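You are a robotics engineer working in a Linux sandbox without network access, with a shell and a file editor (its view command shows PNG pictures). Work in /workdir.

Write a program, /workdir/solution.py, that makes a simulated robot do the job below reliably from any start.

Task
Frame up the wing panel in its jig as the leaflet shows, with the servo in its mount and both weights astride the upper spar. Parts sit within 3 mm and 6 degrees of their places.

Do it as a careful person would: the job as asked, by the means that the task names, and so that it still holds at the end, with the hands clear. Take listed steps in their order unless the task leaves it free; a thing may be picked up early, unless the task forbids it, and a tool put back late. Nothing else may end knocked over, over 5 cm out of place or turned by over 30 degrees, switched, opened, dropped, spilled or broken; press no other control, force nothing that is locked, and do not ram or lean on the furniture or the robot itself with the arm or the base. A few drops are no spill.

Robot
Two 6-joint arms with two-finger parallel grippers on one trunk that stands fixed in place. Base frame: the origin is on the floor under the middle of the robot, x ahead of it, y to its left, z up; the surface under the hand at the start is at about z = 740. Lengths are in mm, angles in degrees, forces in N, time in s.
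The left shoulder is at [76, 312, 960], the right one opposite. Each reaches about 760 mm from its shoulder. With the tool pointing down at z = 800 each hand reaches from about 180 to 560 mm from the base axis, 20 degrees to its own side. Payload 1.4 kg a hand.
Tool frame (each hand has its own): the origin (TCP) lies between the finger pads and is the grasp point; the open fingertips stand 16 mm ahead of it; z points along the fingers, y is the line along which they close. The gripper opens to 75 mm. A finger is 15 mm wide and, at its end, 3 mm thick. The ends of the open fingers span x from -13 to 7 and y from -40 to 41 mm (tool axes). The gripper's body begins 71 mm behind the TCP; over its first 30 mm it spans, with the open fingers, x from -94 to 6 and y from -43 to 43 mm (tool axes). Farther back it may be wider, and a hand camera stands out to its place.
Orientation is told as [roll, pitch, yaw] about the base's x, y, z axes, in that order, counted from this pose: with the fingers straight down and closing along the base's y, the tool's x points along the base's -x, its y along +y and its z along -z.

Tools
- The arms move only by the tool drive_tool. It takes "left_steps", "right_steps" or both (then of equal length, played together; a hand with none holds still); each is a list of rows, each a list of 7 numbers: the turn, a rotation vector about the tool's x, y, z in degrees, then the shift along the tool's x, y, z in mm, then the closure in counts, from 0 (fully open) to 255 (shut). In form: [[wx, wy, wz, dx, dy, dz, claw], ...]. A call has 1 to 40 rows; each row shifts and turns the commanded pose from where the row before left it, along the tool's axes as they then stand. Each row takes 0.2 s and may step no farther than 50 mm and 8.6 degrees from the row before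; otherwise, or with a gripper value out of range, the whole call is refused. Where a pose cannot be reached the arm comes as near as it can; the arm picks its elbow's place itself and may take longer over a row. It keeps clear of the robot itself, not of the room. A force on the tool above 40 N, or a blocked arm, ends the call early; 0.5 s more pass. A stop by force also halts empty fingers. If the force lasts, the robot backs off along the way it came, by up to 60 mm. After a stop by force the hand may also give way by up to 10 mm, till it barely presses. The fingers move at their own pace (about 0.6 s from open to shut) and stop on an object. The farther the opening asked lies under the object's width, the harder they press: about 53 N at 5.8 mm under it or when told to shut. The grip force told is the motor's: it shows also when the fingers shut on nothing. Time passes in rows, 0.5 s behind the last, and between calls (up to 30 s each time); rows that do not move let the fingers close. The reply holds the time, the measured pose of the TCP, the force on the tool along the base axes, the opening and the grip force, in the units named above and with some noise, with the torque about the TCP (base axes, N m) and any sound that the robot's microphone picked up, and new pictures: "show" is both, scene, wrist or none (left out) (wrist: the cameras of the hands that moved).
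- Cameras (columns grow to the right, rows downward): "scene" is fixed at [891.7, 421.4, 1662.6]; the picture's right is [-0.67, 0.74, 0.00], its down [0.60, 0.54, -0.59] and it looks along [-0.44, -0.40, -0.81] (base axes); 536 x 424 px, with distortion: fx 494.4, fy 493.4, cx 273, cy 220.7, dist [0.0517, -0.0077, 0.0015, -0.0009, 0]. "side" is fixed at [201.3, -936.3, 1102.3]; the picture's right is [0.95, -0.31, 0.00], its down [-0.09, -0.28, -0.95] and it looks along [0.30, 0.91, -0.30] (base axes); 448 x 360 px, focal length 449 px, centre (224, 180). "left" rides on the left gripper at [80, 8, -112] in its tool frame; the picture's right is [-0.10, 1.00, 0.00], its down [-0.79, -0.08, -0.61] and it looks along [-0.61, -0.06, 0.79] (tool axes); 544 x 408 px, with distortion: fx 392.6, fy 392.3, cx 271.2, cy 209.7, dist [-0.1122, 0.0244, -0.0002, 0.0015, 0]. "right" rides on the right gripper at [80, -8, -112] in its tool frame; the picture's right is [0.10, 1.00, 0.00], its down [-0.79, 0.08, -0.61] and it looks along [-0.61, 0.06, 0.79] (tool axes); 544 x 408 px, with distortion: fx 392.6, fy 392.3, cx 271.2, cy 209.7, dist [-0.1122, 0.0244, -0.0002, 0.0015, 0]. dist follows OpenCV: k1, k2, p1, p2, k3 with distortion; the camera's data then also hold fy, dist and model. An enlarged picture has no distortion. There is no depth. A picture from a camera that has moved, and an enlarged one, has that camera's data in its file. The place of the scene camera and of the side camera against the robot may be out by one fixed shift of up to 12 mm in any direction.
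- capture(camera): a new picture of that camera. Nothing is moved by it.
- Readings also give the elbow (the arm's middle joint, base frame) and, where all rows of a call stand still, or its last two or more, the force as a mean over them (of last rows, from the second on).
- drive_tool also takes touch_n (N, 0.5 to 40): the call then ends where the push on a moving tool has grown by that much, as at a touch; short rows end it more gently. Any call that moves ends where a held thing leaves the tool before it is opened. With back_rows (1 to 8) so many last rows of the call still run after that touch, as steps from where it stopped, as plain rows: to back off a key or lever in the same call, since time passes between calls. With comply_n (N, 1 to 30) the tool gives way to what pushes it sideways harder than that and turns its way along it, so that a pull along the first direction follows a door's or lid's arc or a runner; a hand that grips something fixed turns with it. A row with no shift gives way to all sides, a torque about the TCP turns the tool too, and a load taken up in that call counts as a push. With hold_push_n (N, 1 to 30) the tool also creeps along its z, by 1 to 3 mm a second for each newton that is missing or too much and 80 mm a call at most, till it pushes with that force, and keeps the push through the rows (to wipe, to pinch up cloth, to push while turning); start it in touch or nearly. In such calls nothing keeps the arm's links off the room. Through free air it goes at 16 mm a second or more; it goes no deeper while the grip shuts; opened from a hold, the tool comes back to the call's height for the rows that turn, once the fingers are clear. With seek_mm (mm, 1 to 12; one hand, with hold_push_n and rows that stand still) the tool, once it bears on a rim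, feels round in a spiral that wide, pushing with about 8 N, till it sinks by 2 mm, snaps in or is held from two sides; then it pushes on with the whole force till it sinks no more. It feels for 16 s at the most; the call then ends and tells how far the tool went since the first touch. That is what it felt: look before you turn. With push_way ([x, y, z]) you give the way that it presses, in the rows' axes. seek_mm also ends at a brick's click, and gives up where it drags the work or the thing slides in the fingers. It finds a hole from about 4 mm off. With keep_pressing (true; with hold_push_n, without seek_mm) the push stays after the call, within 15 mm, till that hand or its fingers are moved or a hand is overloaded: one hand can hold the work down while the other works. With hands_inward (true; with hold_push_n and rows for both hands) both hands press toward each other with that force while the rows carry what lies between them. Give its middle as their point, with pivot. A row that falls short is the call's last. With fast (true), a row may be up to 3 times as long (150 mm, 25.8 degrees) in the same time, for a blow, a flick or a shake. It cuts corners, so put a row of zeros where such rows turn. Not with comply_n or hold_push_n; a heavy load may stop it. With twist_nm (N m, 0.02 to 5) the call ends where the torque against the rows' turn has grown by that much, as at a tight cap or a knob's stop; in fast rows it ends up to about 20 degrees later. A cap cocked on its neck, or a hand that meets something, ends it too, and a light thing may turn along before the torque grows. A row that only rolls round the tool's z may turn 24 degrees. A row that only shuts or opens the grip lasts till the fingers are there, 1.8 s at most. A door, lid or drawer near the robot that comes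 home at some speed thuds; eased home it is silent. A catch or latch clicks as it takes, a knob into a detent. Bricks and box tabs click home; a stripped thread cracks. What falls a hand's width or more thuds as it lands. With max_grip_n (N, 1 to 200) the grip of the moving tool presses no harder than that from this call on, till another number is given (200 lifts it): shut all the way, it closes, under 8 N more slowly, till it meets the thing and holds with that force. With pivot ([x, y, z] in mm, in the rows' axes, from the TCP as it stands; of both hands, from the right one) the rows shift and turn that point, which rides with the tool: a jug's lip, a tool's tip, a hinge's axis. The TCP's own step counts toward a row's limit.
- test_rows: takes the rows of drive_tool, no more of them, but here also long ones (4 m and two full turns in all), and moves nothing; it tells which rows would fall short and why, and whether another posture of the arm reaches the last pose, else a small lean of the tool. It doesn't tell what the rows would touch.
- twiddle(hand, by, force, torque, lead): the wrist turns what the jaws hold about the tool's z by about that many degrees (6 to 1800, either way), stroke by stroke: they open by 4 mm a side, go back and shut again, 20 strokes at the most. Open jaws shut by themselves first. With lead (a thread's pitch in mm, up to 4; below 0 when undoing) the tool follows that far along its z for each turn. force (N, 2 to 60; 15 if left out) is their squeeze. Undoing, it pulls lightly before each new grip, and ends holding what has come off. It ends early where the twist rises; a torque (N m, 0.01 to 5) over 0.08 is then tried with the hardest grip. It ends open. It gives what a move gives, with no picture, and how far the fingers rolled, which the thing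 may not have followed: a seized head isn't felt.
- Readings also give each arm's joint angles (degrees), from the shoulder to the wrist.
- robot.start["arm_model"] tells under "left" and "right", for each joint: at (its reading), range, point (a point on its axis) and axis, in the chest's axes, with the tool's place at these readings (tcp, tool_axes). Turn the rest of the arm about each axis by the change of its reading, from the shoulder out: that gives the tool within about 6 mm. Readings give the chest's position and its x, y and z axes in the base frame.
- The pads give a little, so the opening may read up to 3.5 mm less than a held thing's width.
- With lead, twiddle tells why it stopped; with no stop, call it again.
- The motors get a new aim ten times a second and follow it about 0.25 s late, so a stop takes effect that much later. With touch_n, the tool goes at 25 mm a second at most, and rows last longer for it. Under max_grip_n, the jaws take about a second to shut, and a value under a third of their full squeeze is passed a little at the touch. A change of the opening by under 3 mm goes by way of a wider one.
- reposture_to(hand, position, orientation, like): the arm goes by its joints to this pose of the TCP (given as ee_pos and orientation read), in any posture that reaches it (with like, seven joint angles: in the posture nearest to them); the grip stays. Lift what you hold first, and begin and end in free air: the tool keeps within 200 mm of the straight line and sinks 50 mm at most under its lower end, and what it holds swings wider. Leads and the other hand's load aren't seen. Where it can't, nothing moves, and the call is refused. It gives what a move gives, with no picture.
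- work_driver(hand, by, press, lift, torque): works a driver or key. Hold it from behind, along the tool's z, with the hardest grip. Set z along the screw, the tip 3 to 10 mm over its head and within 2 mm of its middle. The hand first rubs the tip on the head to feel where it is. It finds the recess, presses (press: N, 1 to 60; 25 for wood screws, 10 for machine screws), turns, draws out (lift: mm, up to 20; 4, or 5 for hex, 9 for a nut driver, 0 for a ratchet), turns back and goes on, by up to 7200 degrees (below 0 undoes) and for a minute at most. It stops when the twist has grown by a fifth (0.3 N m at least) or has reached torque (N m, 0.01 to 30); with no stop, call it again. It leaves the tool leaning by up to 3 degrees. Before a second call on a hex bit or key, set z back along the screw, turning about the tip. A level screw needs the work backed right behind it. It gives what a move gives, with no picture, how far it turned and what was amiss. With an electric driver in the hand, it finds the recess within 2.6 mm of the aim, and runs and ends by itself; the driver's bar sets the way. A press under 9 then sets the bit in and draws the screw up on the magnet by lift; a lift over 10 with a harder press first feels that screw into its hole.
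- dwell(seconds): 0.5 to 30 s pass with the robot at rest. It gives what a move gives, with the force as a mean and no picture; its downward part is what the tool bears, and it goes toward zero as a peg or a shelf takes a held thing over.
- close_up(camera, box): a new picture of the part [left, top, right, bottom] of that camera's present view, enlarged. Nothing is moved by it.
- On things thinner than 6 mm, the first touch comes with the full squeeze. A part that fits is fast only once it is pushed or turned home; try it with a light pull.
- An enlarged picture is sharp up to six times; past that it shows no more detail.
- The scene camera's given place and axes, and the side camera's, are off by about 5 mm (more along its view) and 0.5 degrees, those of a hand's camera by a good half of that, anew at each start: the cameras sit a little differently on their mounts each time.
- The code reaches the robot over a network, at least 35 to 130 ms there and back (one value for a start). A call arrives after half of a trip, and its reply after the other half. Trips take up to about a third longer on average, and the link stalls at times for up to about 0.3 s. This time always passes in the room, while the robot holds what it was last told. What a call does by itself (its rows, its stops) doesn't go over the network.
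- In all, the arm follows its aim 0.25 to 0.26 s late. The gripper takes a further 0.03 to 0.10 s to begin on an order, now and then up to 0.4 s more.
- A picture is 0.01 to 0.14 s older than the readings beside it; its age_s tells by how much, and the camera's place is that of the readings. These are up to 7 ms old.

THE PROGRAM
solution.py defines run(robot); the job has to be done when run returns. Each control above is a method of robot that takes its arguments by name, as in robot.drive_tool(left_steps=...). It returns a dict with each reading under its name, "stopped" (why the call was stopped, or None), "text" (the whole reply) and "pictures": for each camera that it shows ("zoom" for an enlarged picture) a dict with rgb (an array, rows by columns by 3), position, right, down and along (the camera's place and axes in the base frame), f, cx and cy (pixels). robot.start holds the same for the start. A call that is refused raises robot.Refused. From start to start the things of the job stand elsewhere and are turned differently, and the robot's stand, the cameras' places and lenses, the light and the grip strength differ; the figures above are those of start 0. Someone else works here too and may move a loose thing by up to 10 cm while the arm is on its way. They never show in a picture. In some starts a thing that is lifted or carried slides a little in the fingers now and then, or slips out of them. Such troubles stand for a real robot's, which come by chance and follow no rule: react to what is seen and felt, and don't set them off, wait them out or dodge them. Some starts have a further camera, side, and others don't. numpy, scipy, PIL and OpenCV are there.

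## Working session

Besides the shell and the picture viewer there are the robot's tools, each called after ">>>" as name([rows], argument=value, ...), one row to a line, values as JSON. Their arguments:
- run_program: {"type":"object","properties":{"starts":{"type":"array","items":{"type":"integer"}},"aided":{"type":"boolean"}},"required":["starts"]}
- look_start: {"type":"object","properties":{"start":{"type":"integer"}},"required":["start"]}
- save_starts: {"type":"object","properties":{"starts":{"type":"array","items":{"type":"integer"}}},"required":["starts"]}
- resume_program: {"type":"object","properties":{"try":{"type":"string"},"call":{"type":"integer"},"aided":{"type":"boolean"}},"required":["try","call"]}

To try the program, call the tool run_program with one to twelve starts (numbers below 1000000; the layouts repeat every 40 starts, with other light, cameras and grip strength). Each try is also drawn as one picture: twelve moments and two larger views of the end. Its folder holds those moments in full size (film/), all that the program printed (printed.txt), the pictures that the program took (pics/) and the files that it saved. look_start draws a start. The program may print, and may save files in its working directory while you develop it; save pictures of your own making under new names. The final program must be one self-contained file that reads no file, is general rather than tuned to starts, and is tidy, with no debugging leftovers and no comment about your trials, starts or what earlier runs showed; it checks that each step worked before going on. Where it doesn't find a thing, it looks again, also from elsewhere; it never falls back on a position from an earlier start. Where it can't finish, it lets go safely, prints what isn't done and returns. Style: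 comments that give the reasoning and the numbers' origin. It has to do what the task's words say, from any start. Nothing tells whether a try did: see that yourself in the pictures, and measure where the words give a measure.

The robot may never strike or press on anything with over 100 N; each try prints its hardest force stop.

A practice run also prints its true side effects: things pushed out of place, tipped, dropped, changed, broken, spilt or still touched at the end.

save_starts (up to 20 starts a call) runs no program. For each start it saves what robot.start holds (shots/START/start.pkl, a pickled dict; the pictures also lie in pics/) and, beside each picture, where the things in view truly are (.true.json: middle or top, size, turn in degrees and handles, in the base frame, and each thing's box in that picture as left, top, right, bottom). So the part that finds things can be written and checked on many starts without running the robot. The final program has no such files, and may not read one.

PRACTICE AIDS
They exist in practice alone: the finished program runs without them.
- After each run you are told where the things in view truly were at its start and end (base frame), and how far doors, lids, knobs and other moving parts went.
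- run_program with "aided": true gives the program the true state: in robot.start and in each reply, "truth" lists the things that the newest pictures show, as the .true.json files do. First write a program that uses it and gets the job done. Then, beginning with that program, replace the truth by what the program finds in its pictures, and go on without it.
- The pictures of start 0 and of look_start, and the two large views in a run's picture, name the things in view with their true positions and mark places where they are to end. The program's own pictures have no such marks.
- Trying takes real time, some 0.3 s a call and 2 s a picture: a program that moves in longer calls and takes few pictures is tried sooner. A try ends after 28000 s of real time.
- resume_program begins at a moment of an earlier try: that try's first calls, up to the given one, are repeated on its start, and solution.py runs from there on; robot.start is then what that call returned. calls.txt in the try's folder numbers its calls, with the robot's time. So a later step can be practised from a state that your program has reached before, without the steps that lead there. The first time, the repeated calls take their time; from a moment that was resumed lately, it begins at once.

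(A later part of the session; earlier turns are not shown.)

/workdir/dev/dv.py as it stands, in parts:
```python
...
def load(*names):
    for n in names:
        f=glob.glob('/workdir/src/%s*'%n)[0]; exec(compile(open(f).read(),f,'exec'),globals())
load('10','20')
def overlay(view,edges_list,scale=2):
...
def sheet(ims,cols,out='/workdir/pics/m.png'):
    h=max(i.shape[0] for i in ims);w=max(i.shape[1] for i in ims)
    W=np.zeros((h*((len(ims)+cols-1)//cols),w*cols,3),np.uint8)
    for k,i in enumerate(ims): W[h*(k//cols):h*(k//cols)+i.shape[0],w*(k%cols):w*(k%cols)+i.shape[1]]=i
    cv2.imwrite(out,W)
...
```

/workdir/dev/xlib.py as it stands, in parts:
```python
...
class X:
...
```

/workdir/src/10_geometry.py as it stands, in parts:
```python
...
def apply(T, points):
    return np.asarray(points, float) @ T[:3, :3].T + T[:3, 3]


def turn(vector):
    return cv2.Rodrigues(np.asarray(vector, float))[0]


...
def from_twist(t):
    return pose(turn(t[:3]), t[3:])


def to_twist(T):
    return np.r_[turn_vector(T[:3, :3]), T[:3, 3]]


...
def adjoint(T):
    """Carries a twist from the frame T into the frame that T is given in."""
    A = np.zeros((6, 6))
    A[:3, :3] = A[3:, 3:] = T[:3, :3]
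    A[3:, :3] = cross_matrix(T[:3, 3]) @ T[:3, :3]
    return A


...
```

View /workdir/pics/m.png

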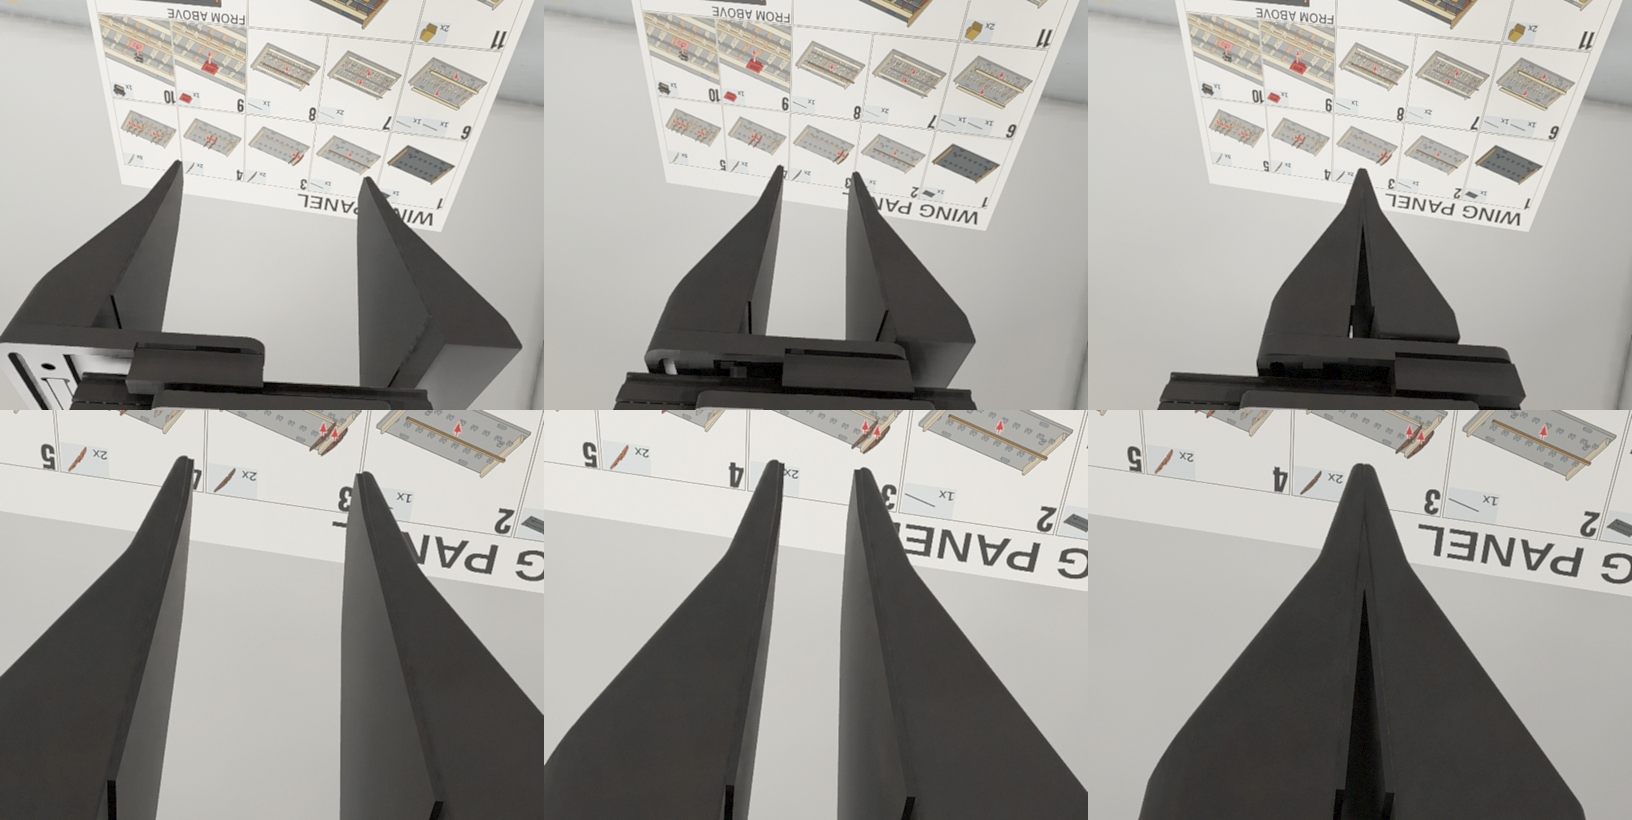

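```bash
cd /workdir; cat > src/00_head.py <<'E'
"""Frames up a model wing panel in its jig, in the order of the leaflet."""
import cv2
import numpy as np
from scipy.spatial.transform import Rotation


E
cat > src/40_chain.py <<'E'
# ======================================================================================
# Kinematics, and a filter that learns where the hands truly are from pictures of the jig.
# ======================================================================================

JOINTS = [0, 1, 3, 4, 5, 6]              # the readings' third entry is no joint


class Chain:
    """An arm's kinematics in the base frame, from robot.start['arm_model']; angles in degrees."""

    MASSES = np.array([1.5, 1., .5, .4, .7])      # kg, upper arm to gripper; only ratios matter

    def __init__(self, model, chest):
        self.zero = np.array(model['at'])[JOINTS]
        self.low, self.high = np.array(model['range'])[JOINTS].T
        self.points = np.array(model['point'])[JOINTS] + chest
        self.axes = np.array(model['axis'])[JOINTS]
        self.axes /= np.linalg.norm(self.axes, axis=1, keepdims=True)
        self.tool = pose(Rotation.from_matrix(np.array(model['tool_axes']).T).as_matrix(), model['tcp'] + chest)

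    def forward(self, q):
        """The tool's pose, and a point on and the direction of each joint's axis."""
        R, p = np.eye(3), np.zeros(3)
        points, axes = np.zeros((6, 3)), np.zeros((6, 3))
        for i, (point, axis) in enumerate(zip(self.points, self.axes)):
            points[i], axes[i] = R @ point + p, R @ axis
            R = R @ turn(axis * (q[i] - self.zero[i]) * DEG)
            p = points[i] - R @ point
        return pose(R, p) @ self.tool, points, axes

    def pose(self, q):
        return self.forward(q)[0]

    def jacobian(self, q):
        """The tool's pose and its twist (in its own frame) per degree of each joint."""
        T, points, axes = self.forward(q)
        R = T[:3, :3]
        return T, np.vstack([(axes @ R).T, (np.cross(axes, T[:3, 3] - points) @ R).T]) * DEG

    def torques(self, q):
        """Gravity's torque on each joint in N m; the joints give way in proportion to it."""
        T, points, axes = self.forward(q)
        middles = np.vstack([(points[1:4] + points[2:5]) / 2, points[5], apply(T, (-44, 0, -95))])
        torques = np.zeros(6)
        for j in range(1, 5):
            moment = self.MASSES[j - 1:] @ (middles[j - 1:] - points[j])
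            torques[j] = (axes[j, 1] * moment[0] - axes[j, 0] * moment[1]) * 9.81e-3
        return torques

    def guess(self, T):
        """An elbow-up posture that faces the pose, to start the solver from."""
        q = np.array([self.zero[0], 30., 85., 60., 90., 0.])
        wrist = apply(T, (-44, 0, -165)) - self.points[0]
        now = self.points[3] - self.points[0]
        q[0] += self.axes[0, 2] * np.degrees(np.arctan2(wrist[1], wrist[0]) - np.arctan2(now[1], now[0]))
        left = self.pose(q)[:3, :3].T @ T[:3, :3]
        sense = (self.tool[:3, :3].T @ self.axes[5])[2]
        q[5] = np.sign(sense) * np.degrees(np.arctan2(left[1, 0] - left[0, 1], left[0, 0] + left[1, 1]))
        return q

    def solve(self, T, q=None):
        """The joints that come nearest to a pose, and how far off (mm) that leaves the tool."""
        q = self.guess(T) if q is None else np.array(q, float)
        lever = np.array([200., 200., 200., 1., 1., 1.])
        for _ in range(25):
            now, J = self.jacobian(q)
            miss, J = to_twist(inv(now) @ T) * lever, J * lever[:, None]
            if np.linalg.norm(miss) < .005:
                break
            step = np.linalg.solve(J.T @ J + .002 * np.eye(6), J.T @ miss)
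            q = np.clip(q + step * min(1, 20 / max(abs(step).max(), 1e-9)), self.low, self.high)
            q[2] = max(q[2], 18)           # the elbow is straight at 14 degrees
        return q, np.linalg.norm(miss)

    def ease(self, q):
        """Degrees left to the nearest joint limit or to a nearly straight elbow."""
        return min((q - self.low).min(), (self.high - q).min(), (q[2] - 28) / 2)


class Calibration:
    """Kalman filter for the jig's place and each arm's errors.

    true joint = reading + offset + flex * gravity torque + slack.  Slack stands for play and
    whatever else the model lacks: it is forgotten as the joints move on.  The camera sits on
    the hand with an error of its own.
    """

    OFFSET, FLEX, SLACK, MOUNT = (np.arange(6) + 6 * k for k in range(4))
    SLACK_DEGREES = np.array([.15, .15, .2, .2, .12, .12])

    def __init__(self):
        self.jig = np.eye(4)               # in the base frame
        self.first = {'left': 6, 'right': 30}
        # Sizes of the errors: from the robot's description; flex in degrees per N m, as fitted.
        arm = np.r_[1.5, 1.5, 2., 2., 2., 2.5, 1e-3, .1, .15, .4, .6, 1e-3, self.SLACK_DEGREES,
                    [.35 * DEG] * 3, [2.] * 3]
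        self.cov = np.diag(np.r_[.05 * DEG, .05 * DEG, 3 * DEG, 25, 25, 3, arm, arm] ** 2)
        self.state = np.zeros(54)
        for first in self.first.values():
            self.state[first + self.FLEX] = 0, .05, .4, .45, .8, 0

    def part(self, side, which):
        return self.state[self.first[side] + which]

    def true_joints(self, side, chain, q):
        return (q + self.part(side, self.OFFSET) + self.part(side, self.SLACK)
                + self.part(side, self.FLEX) * chain.torques(q))

    def drift(self, side, travel):
        """Lets the slack fade after the joints have moved by so many degrees."""
        i = self.first[side] + self.SLACK
        keep = np.exp(-travel / 25 - .25 * min(travel, 1.))
        self.state[i] *= keep
        self.cov[i] *= keep
        self.cov[:, i] *= keep
        self.cov[i, i] += (1 - keep ** 2) * self.SLACK_DEGREES ** 2

    def camera(self, side, chain, mount, q):
        """The camera's pose in the jig's frame, and its twist per unit of the state."""
        tool, J = chain.jacobian(self.true_joints(side, chain, q))
        mount = mount @ from_twist(self.part(side, self.MOUNT))
        T, J = inv(self.jig) @ tool @ mount, adjoint(inv(mount)) @ J
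        H, first = np.zeros((6, 54)), self.first[side]
        H[:, :6] = -adjoint(inv(T))
        H[:, first + self.OFFSET] = H[:, first + self.SLACK] = J
        H[:, first + self.FLEX] = J * chain.torques(q)
        H[:, first + self.MOUNT] = np.eye(6)
        return T, H

    def update(self, H, miss, information):
        """Takes in a measured twist; its information matrix may be singular."""
        gain = self.cov @ H.T @ np.linalg.solve(np.eye(6) + information @ H @ self.cov @ H.T, information)
        self.state += gain @ miss
        self.cov -= gain @ H @ self.cov
        self.cov = (self.cov + self.cov.T) / 2
        self.jig = self.jig @ from_twist(self.state[:6])
        self.state[:6] = 0


E
cat > dev/exp_dither.py <<'E'
import pickle
def tool_pose(r,h): return pose(at(0,0,0,*r[h+'_orientation'])[:3,:3]@TOOL_DOWN,r[h+'_ee_pos'])
def run(robot):
    np.set_printoptions(precision=2,suppress=True,linewidth=170)
    h='right'; ch=Chain(robot.start['arm_model'][h],np.array([0,0,960.])); st=dict(T=tool_pose(robot.start,h))
    def play(qs,claw=255):
        rows=[]
        for q in qs:
            T=ch.pose(q); t=to_twist(inv(st['T'])@T); st['T']=T; rows.append([*map(float,t[:3]/DEG),*map(float,t[3:]),claw])
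        for i in range(0,len(rows),40): r=robot.drive_tool(right_steps=rows[i:i+40])
        return r
    def line(a,b,step=3):
        n=int(np.ceil(abs(b-a).max()/step))+1
        return [a+(b-a)*(k+1)/n for k in range(n)]
    q=ch.solve(st['T'])[0]; rng=np.random.default_rng(0)
    band=np.array([.25,.75,.5,.4,.5,.4])
    for target in ([440,-160,840,0,-8,0],[500,-60,840,0,-20,0]):
        qt=ch.solve(at(*target)@pose(TOOL_DOWN))[0]; print('q',qt)
        play(line(q,qt)); q=qt
        for name,amp,n,hold,sg in (('none',0,1,1,1),('a2 n12',2,12,1,1),('a2 n24',2,24,1,1),('a3 n24',3,24,1,1),('a2 n10 h2',2,10,2,1),('a1.6 n16 h2',1.6,16,2,1),('a2 n24 alt',2,24,1,np.array([1,1,1,-1,1,1])),('a2 n24 alt2',2,24,1,np.array([1,1,-1,1,1,1]))):
            E=[];P=[]
            for k in range(6):
                off=qt+rng.choice([-1,1],6)*1.5
                play([off]*2+[(off+qt)/2,qt])
                qs=[qt+sg*band*amp*(1-i/n*.8)*(-1)**i for i in range(n) for _ in range(hold)]+[qt]
                r=play(qs); T=tool_pose(r,h); E.append(ch.solve(T,qt)[0]-qt); P.append(T[:3,3]-ch.pose(qt)[:3,3])
            print(name,'mean',np.mean(E,0),'sd',np.std(E,0),'pos',np.mean(P,0),np.std(P,0))
    # step responses
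    for j in range(6):
        out=[]
        for s in (1,-1,1,-1):
            qs=[q+np.eye(6)[j]*s*.15*(i+1) for i in range(20)]; q=qs[-1]; r=play(qs); out.append((ch.solve(tool_pose(r,h),q)[0]-q)[j])
        print('ramp',j,np.array(out))
E
cat src/00* src/10* src/40* dev/exp_dither.py > solution.py
```

```text
(no output)
```

>>> run_program(starts=[2], aided=true)

```text
start 2: the program crashed; ended at 91 s after 39 calls; force stops 0; side effects: none; picture: runs/007_start2/film.png
truly, at the start (base frame, mm): brown root rib middle [502.0, 97.0, 766.0], turned -90.0 degrees; brown root rib middle [502.0, 237.0, 766.0], turned -90.0 degrees; balsa rib middle [502.0, 265.0, 766.0], turned -90.0 degrees; balsa rib middle [502.0, 41.0, 766.0], turned -90.0 degrees; orange servo rib middle [502.0, 181.0, 766.0], turned -90.0 degrees; orange servo rib middle [502.0, 69.0, 766.0], turned -90.0 degrees; balsa rib middle [502.0, 153.0, 766.0], turned -90.0 degrees; balsa rib middle [502.0, 209.0, 766.0], turned -90.0 degrees; balsa rib middle [502.0, 125.0, 766.0], turned -90.0 degrees; spruce spar middle [432.0, -382.0, 768.0], turned 0.0 degrees; spruce spar middle [432.0, -456.0, 768.0], turned 0.0 degrees; carbon spar middle [432.0, -419.0, 767.0], turned 0.0 degrees; carbon spar middle [432.0, -493.0, 767.0], turned 0.0 degrees; leading edge strip middle [432.0, -530.0, 770.0], turned 0.0 degrees; trailing edge strip middle [432.0, -574.0, 768.0], turned 0.0 degrees; servo mount middle [288.0, -66.0, 757.0], turned 142.0 degrees
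truly, at the end (base frame, mm): brown root rib middle [502.0, 97.0, 766.0], turned -90.0 degrees; brown root rib middle [502.0, 237.0, 766.0], turned -90.0 degrees; balsa rib middle [502.0, 265.0, 766.0], turned -90.0 degrees; balsa rib middle [502.0, 41.0, 766.0], turned -90.0 degrees; orange servo rib middle [502.0, 181.0, 766.0], turned -90.0 degrees; orange servo rib middle [502.0, 69.0, 766.0], turned -90.0 degrees; balsa rib middle [502.0, 153.0, 766.0], turned -90.0 degrees; balsa rib middle [502.0, 209.0, 766.0], turned -90.0 degrees; balsa rib middle [502.0, 125.0, 766.0], turned -90.0 degrees; spruce spar middle [432.0, -382.0, 768.0], turned 0.0 degrees; spruce spar middle [432.0, -456.0, 768.0], turned 0.0 degrees; carbon spar middle [432.0, -419.0, 767.0], turned 0.0 degrees; carbon spar middle [432.0, -493.0, 767.0], turned 0.0 degrees; leading edge strip middle [432.0, -530.0, 770.0], turned 0.0 degrees; trailing edge strip middle [432.0, -574.0, 768.0], turned 0.0 degrees; servo mount middle [288.0, -66.0, 757.0], turned 142.0 degrees
q [19.26 36.73 87.31 48.4  92.63 19.09]
none mean [ 0.01  0.39 -0.19  0.1   0.02  0.02] sd [0.14 0.39 0.34 0.4  0.2  0.18] pos [-0.18 -0.07 -1.85] [1.32 1.49 3.33]
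a2 n12 mean [-0.13 -0.02  0.18 -0.13 -0.14 -0.03] sd [0.05 0.13 0.1  0.14 0.09 0.08] pos [-0.22 -0.65 -0.57] [0.72 0.28 1.11]
a2 n24 mean [-0.14 -0.28  0.54 -0.22 -0.05 -0.12] sd [0.07 0.14 0.22 0.13 0.12 0.08] pos [-1.22 -1.42 -0.28] [0.74 0.55 0.5 ]
Traceback (most recent call last):
  File "solution.py", line 255, in run
    r=play(qs); T=tool_pose(r,h); E.append(ch.solve(T,qt)[0]-qt); P.append(T[:3,3]-ch.pose(qt)[:3,3])
  File "solution.py", line 239, in play
    for i in range(0,len(rows),40): r=robot.drive_tool(right_steps=rows[i:i+40])
                                      ~~~~~~~~~~~~~~~~^^^^^^^^^^^^^^^^^^^^^^^^^^
Refused: row 2 steps farther than a row can; nothing moved
```

```bash
cd /workdir; R=$(ls -d runs/* | tail -1); cat $R/printed.txt | sed 's/  */ /g; s/0\./\./g'
```

```text
q [19.26 36.73 87.31 48.4 92.63 19.09]
none mean [ .01 .39 -.19 .1 .02 .02] sd [.14 .39 .34 .4 .2 .18] pos [-.18 -.07 -1.85] [1.32 1.49 3.33]
a2 n12 mean [-.13 -.02 .18 -.13 -.14 -.03] sd [.05 .13 .1 .14 .09 .08] pos [-.22 -.65 -.57] [.72 .28 1.11]
a2 n24 mean [-.14 -.28 .54 -.22 -.05 -.12] sd [.07 .14 .22 .13 .12 .08] pos [-1.22 -1.42 -.28] [.74 .55 .5 ]
Traceback (most recent call last):
 File "solution.py", line 255, in run
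 r=play(qs); T=tool_pose(r,h); E.append(ch.solve(T,qt)[0]-qt); P.append(T[:3,3]-ch.pose(qt)[:3,3])
 File "solution.py", line 239, in play
 for i in range(0,len(rows),40): r=robot.drive_tool(right_steps=rows[i:i+40])
 ~~~~~~~~~~~~~~~~^^^^^^^^^^^^^^^^^^^^^^^^^^
Refused: row 2 steps farther than a row can; nothing moved
```

```bash
cd /workdir; python3 - <<'E'
s=open('dev/exp_dither.py').read()
s=s[:s.index("    band=np.array")]+'''    qt=ch.solve(at(440,-160,850,0,-8,0)@pose(TOOL_DOWN))[0]
    play(line(q,qt)); D=[]
    A=np.array([.6,1.3,1.1,1.,1.,1.])
    def rec(r,q): D.append((r['t'],q-qt,ch.solve(tool_pose(r,h),qt)[0]-qt,r['right_ft_force']))
    tri=np.r_[np.linspace(0,1,21),np.linspace(1,-1,41),np.linspace(-1,1,41),np.linspace(1,-1,41)]
    for s in tri:
        q=qt+A*s; rec(play([q]),q)
    for s in list(np.linspace(-1,1,9))+list(np.linspace(1,-1,9))+list(np.linspace(-1,1,9)):
        q=qt+A*s*2; rec(play([q]),q)
    for k in range(12): rec(robot.dwell(seconds=5),q)
    for k in range(25):
        n=14; qs=[qt+np.array([.25,.75,-.5,.4,.5,.4])*2*(1-i/n*.8)*(-1)**i for i in range(n)]+[qt]
        if k==0: play([qt]*2)
        rec(play(qs),qt)
    pickle.dump(D,open('log.pkl','wb'))
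'''
open('dev/exp_ramp.py','w').write(s)
E
cat src/00* src/10* src/40* dev/exp_ramp.py > solution.py; python3 -c "import matplotlib; print(matplotlib.__version__)"
```

```text
Traceback (most recent call last):
  File "<string>", line 1, in <module>
    import matplotlib; print(matplotlib.__version__)
    ^^^^^^^^^^^^^^^^^
ModuleNotFoundError: No module named 'matplotlib'
```

>>> run_program(starts=[2], aided=true)

```text
start 2: the program ran to its end; ended at 300 s after 210 calls; force stops 0; side effects: none; picture: runs/008_start2/film.png
truly, at the start (base frame, mm): brown root rib middle [502.0, 97.0, 766.0], turned -90.0 degrees; brown root rib middle [502.0, 237.0, 766.0], turned -90.0 degrees; balsa rib middle [502.0, 265.0, 766.0], turned -90.0 degrees; balsa rib middle [502.0, 41.0, 766.0], turned -90.0 degrees; orange servo rib middle [502.0, 181.0, 766.0], turned -90.0 degrees; orange servo rib middle [502.0, 69.0, 766.0], turned -90.0 degrees; balsa rib middle [502.0, 153.0, 766.0], turned -90.0 degrees; balsa rib middle [502.0, 209.0, 766.0], turned -90.0 degrees; balsa rib middle [502.0, 125.0, 766.0], turned -90.0 degrees; spruce spar middle [432.0, -382.0, 768.0], turned 0.0 degrees; spruce spar middle [432.0, -456.0, 768.0], turned 0.0 degrees; carbon spar middle [432.0, -419.0, 767.0], turned 0.0 degrees; carbon spar middle [432.0, -493.0, 767.0], turned 0.0 degrees; leading edge strip middle [432.0, -530.0, 770.0], turned 0.0 degrees; trailing edge strip middle [432.0, -574.0, 768.0], turned 0.0 degrees; servo mount middle [288.0, -66.0, 757.0], turned 142.0 degrees
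truly, at the end (base frame, mm): brown root rib middle [502.0, 97.0, 766.0], turned -90.0 degrees; brown root rib middle [502.0, 237.0, 766.0], turned -90.0 degrees; balsa rib middle [502.0, 265.0, 766.0], turned -90.0 degrees; balsa rib middle [502.0, 41.0, 766.0], turned -90.0 degrees; orange servo rib middle [502.0, 181.0, 766.0], turned -90.0 degrees; orange servo rib middle [502.0, 69.0, 766.0], turned -90.0 degrees; balsa rib middle [502.0, 153.0, 766.0], turned -90.0 degrees; balsa rib middle [502.0, 209.0, 766.0], turned -90.0 degrees; balsa rib middle [502.0, 125.0, 766.0], turned -90.0 degrees; spruce spar middle [432.0, -382.0, 768.0], turned 0.0 degrees; spruce spar middle [432.0, -456.0, 768.0], turned 0.0 degrees; carbon spar middle [432.0, -419.0, 767.0], turned 0.0 degrees; carbon spar middle [432.0, -493.0, 767.0], turned 0.0 degrees; leading edge strip middle [432.0, -530.0, 770.0], turned 0.0 degrees; trailing edge strip middle [432.0, -574.0, 768.0], turned 0.0 degrees; servo mount middle [288.0, -66.0, 757.0], turned 142.0 degrees
```

```bash
cd /workdir; cat >> dev/dv.py <<'E'
def plot(series,w=800,h=260,title=''):
    im=np.full((h,w,3),255,np.uint8); X=np.concatenate([np.asarray(s[0],float) for s in series]);Y=np.concatenate([np.asarray(s[1],float) for s in series])
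    x0,x1,y0,y1=X.min(),X.max(),Y.min(),Y.max(); f=lambda x,y:(int(45+(x-x0)/(x1-x0+1e-9)*(w-55)),int(h-20-(y-y0)/(y1-y0+1e-9)*(h-35)))
    for y in np.linspace(y0,y1,5): cv2.putText(im,'%.2f'%y,(0,f(x0,y)[1]),0,.4,(0,0,0)); cv2.line(im,f(x0,y),f(x1,y),(225,225,225))
    for x in np.linspace(x0,x1,6): cv2.putText(im,'%.1f'%x,(f(x,y0)[0]-20,h-3),0,.4,(0,0,0))
    for (x,y),c in zip(series,[(200,0,0),(0,0,220),(0,150,0),(150,0,150),(0,150,150),(0,0,0)]*5):
        P=np.array([f(a,b) for a,b in zip(x,y)]); cv2.polylines(im,[P],False,c,1,cv2.LINE_AA)
        for p in P: cv2.circle(im,tuple(map(int,p)),2,c,-1)
    cv2.putText(im,title,(60,14),0,.5,(0,0,0)); return im
E
python3 - <<'E'
import sys; sys.path.insert(0,'/workdir/dev')
from dv import *
D=pickle.load(open('runs/008_start2/log.pkl','rb'))
t=np.array([d[0] for d in D]);c=np.array([d[1] for d in D]);r=np.array([d[2] for d in D])
sheet([plot([(t,c[:,j]),(t,r[:,j]),(t,r[:,j]-c[:,j])],title='joint %d'%j) for j in range(6)],2)
E
```

```text
(no output)
```

View /workdir/pics/m.png

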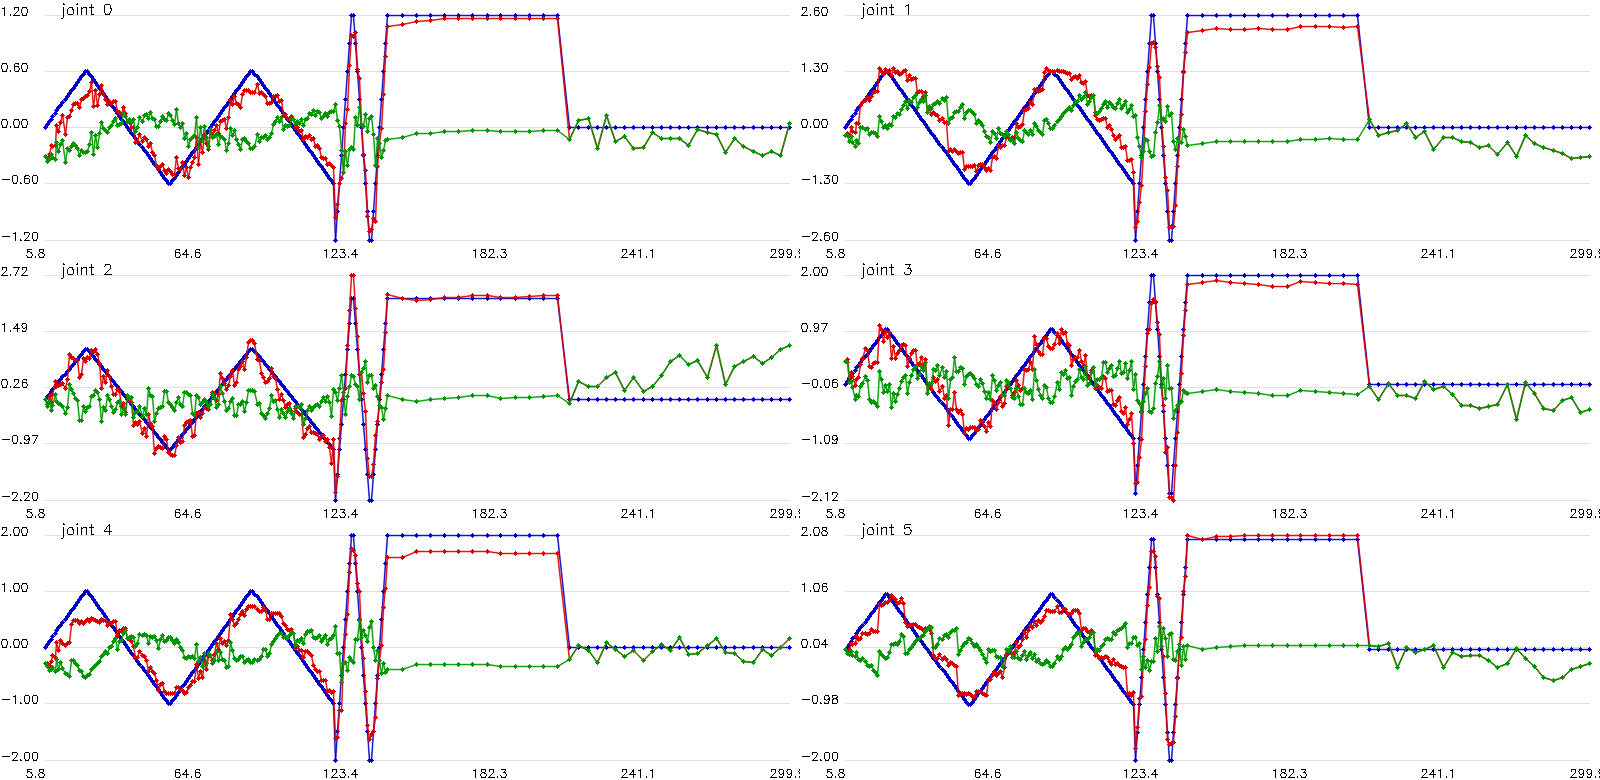

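```bash
cd /workdir; sed -i "s/^load('10','20')/load('10','20','40')/" dev/dv.py; python3 - <<'E' | sed 's/  */ /g; s/0\./\./g'
import sys; sys.path.insert(0,'/workdir/dev')
from dv import *
D=pickle.load(open('runs/008_start2/log.pkl','rb'))
S=pickle.load(open('shots/2/start.pkl','rb')); ch=Chain(S['arm_model']['right'],np.array([0,0,960.])); qt=ch.solve(at(440,-160,850,0,-8,0)@pose(TOOL_DOWN))[0]
T0=ch.pose(qt)
for d in D[36:60]:
    T=ch.pose(qt+d[2]);C=ch.pose(qt+d[1]); print(d[0],d[1][[0,1,2]],d[2],(T[:3,3]-T0[:3,3]).round(1),(C[:3,3]-T0[:3,3]).round(1))
E
```

```text
34.5 [.15 .33 .28] [.18 .8 .21 .35 .21 .43] [-4.2 -.5 -6.1] [-3.2 -.6 -3.2]
35.2 [.12 .26 .22] [.16 .83 .18 .37 .31 .41] [-4.1 -.9 -6.2] [-2.6 -.5 -2.6]
36.0 [.09 .2 .17] [ .13 .83 -.16 .48 .28 .38] [-2.7 -.5 -4.9] [-1.9 -.3 -2. ]
36.8 [.06 .13 .11] [ .22 .72 -.1 .35 .34 .36] [-2.4 -. -4.4] [-1.3 -.2 -1.3]
37.6 [.03 .06 .06] [ .15 .8 -.29 .45 .34 .39] [-1.8 -.3 -4.2] [-.6 -.1 -.7]
38.4 [. . .] [ .05 .35 .09 -.18 .17 .36] [-.4 . -2.8] [. . .]
39.2 [-.03 -.06 -.06] [ .05 .43 -.03 -.04 .14 .37] [-.5 .1 -2.8] [.6 .1 .7]
4.0 [-.06 -.13 -.11] [-. .3 -.07 -.1 .1 .3 ] [ .3 -. -1.8] [1.3 .2 1.3]
4.8 [-.09 -.2 -.17] [-. .34 -.56 .12 .02 -.11] [1.9 .5 . ] [1.9 .3 2. ]
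41.6 [-.12 -.26 -.22] [-.16 .29 -.51 .05 -.18 -.16] [2.2 . .1] [2.5 .4 2.6]
42.4 [-.15 -.33 -.28] [-.15 .29 -.55 .09 -.18 -.15] [2.2 .1 .3] [3.2 .6 3.3]
43.2 [-.18 -.39 -.33] [-.07 .17 -.48 -.13 -.07 -.09] [2.9 .6 .8] [3.8 .7 4. ]
44.1 [-.21 -.45 -.39] [-.15 .22 -.75 -.04 -.14 -.17] [4. .6 1.6] [4.4 .8 4.6]
44.9 [-.24 -.52 -.44] [-.11 .11 -.64 -.27 -.17 -.15] [4.4 1.1 1.8] [5.1 .9 5.3]
45.7 [-.27 -.59 -.5 ] [-.13 .11 -.82 -.21 -.23 -.17] [5.1 1.4 2.6] [5.7 1. 6. ]
46.6 [-.3 -.65 -.55] [-.2 -.55 -.32 -.76 -.43 -.28] [5.8 1.6 5. ] [6.3 1.1 6.7]
47.4 [-.33 -.72 -.61] [-.17 -.51 -.52 -.46 -.36 -.24] [5.6 1.6 5.6] [6.9 1.2 7.3]
48.1 [-.36 -.78 -.66] [-.26 -.55 -.6 -.47 -.42 -.24] [6.3 1.3 6.2] [7.6 1.3 8. ]
48.9 [-.39 -.84 -.72] [-.3 -.5 -1.19 -.16 -.46 -.29] [8.1 1.7 8.3] [8.2 1.4 8.7]
49.7 [-.42 -.91 -.77] [-.41 -.55 -1.08 -.47 -.58 -.31] [9. 1.6 8.2] [8.8 1.5 9.4]
5.5 [-.45 -.98 -.83] [-.44 -.61 -1.03 -.52 -.77 -.83] [8.9 1.5 8.4] [ 9.4 1.6 1.1]
51.3 [-.48 -1.04 -.88] [-.41 -.58 -1.05 -.49 -.67 -.81] [8.9 1.4 8.3] [1.1 1.7 1.8]
52.1 [-.51 -1.1 -.94] [-.39 -.58 -1.08 -.56 -.63 -.79] [9.3 1.6 8.4] [1.7 1.8 11.5]
52.9 [-.54 -1.17 -.99] [-.46 -.97 -.82 -.9 -.79 -.78] [1. 1.8 1. ] [11.3 1.9 12.1]
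```

```bash
cd /workdir && ls -la . src dev runs
```

```text
.:
total 52
drwxr-xr-x  8 agent agent  4096 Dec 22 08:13 .
drwxr-xr-x 22 root  root   4096 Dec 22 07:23 ..
drwxr-xr-x  2 agent agent  4096 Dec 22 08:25 dev
-rw-r--r--  1 agent agent   513 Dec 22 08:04 mont.py
drwxr-xr-x  2 agent agent  4096 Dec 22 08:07 pics
drwxr-xr-x  9 agent agent  4096 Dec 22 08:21 runs
drwxr-xr-x 22 agent agent  4096 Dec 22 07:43 shots
-rw-r--r--  1 agent agent 10415 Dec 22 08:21 solution.py
drwxr-xr-x  2 agent agent  4096 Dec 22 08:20 src
drwxr-xr-x  3 agent agent  4096 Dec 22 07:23 start0

dev:
total 44
drwxr-xr-x 2 agent agent 4096 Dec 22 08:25 .
drwxr-xr-x 8 agent agent 4096 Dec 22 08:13 ..
-rw-r--r-- 1 agent agent 3468 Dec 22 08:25 dv.py
-rw-r--r-- 1 agent agent 1950 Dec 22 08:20 exp_dither.py
-rw-r--r-- 1 agent agent 1546 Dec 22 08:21 exp_ramp.py
-rw-r--r-- 1 agent agent 2515 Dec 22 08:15 fitarm.py
-rw-r--r-- 1 agent agent 2825 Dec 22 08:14 fitjig.py
-rw-r--r-- 1 agent agent 1871 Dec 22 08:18 hyst.py
-rw-r--r-- 1 agent agent 1283 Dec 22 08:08 plan.py
-rw-r--r-- 1 agent agent   76 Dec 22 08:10 v0.py
-rw-r--r-- 1 agent agent 1974 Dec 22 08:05 xlib.py

runs:
total 36
drwxr-xr-x 9 agent agent 4096 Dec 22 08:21 .
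drwxr-xr-x 8 agent agent 4096 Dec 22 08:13 ..
drwxr-xr-x 4 agent agent 4096 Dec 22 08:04 002_start1
drwxr-xr-x 4 agent agent 4096 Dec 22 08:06 003_start2
drwxr-xr-x 4 agent agent 4096 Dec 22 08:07 004_start2
drwxr-xr-x 4 agent agent 4096 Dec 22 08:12 005_start2
drwxr-xr-x 4 agent agent 4096 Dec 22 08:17 006_start2
drwxr-xr-x 4 agent agent 4096 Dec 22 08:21 007_start2
drwxr-xr-x 4 agent agent 4096 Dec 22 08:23 008_start2

src:
total 40
drwxr-xr-x 2 agent agent  4096 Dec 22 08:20 .
drwxr-xr-x 8 agent agent  4096 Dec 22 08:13 ..
-rw-r--r-- 1 agent agent   153 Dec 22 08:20 00_head.py
-rw-r--r-- 1 agent agent  2070 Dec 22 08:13 10_geometry.py
-rw-r--r-- 1 agent agent 14587 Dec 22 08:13 20_vision.py
-rw-r--r-- 1 agent agent  6646 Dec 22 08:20 40_chain.py
```

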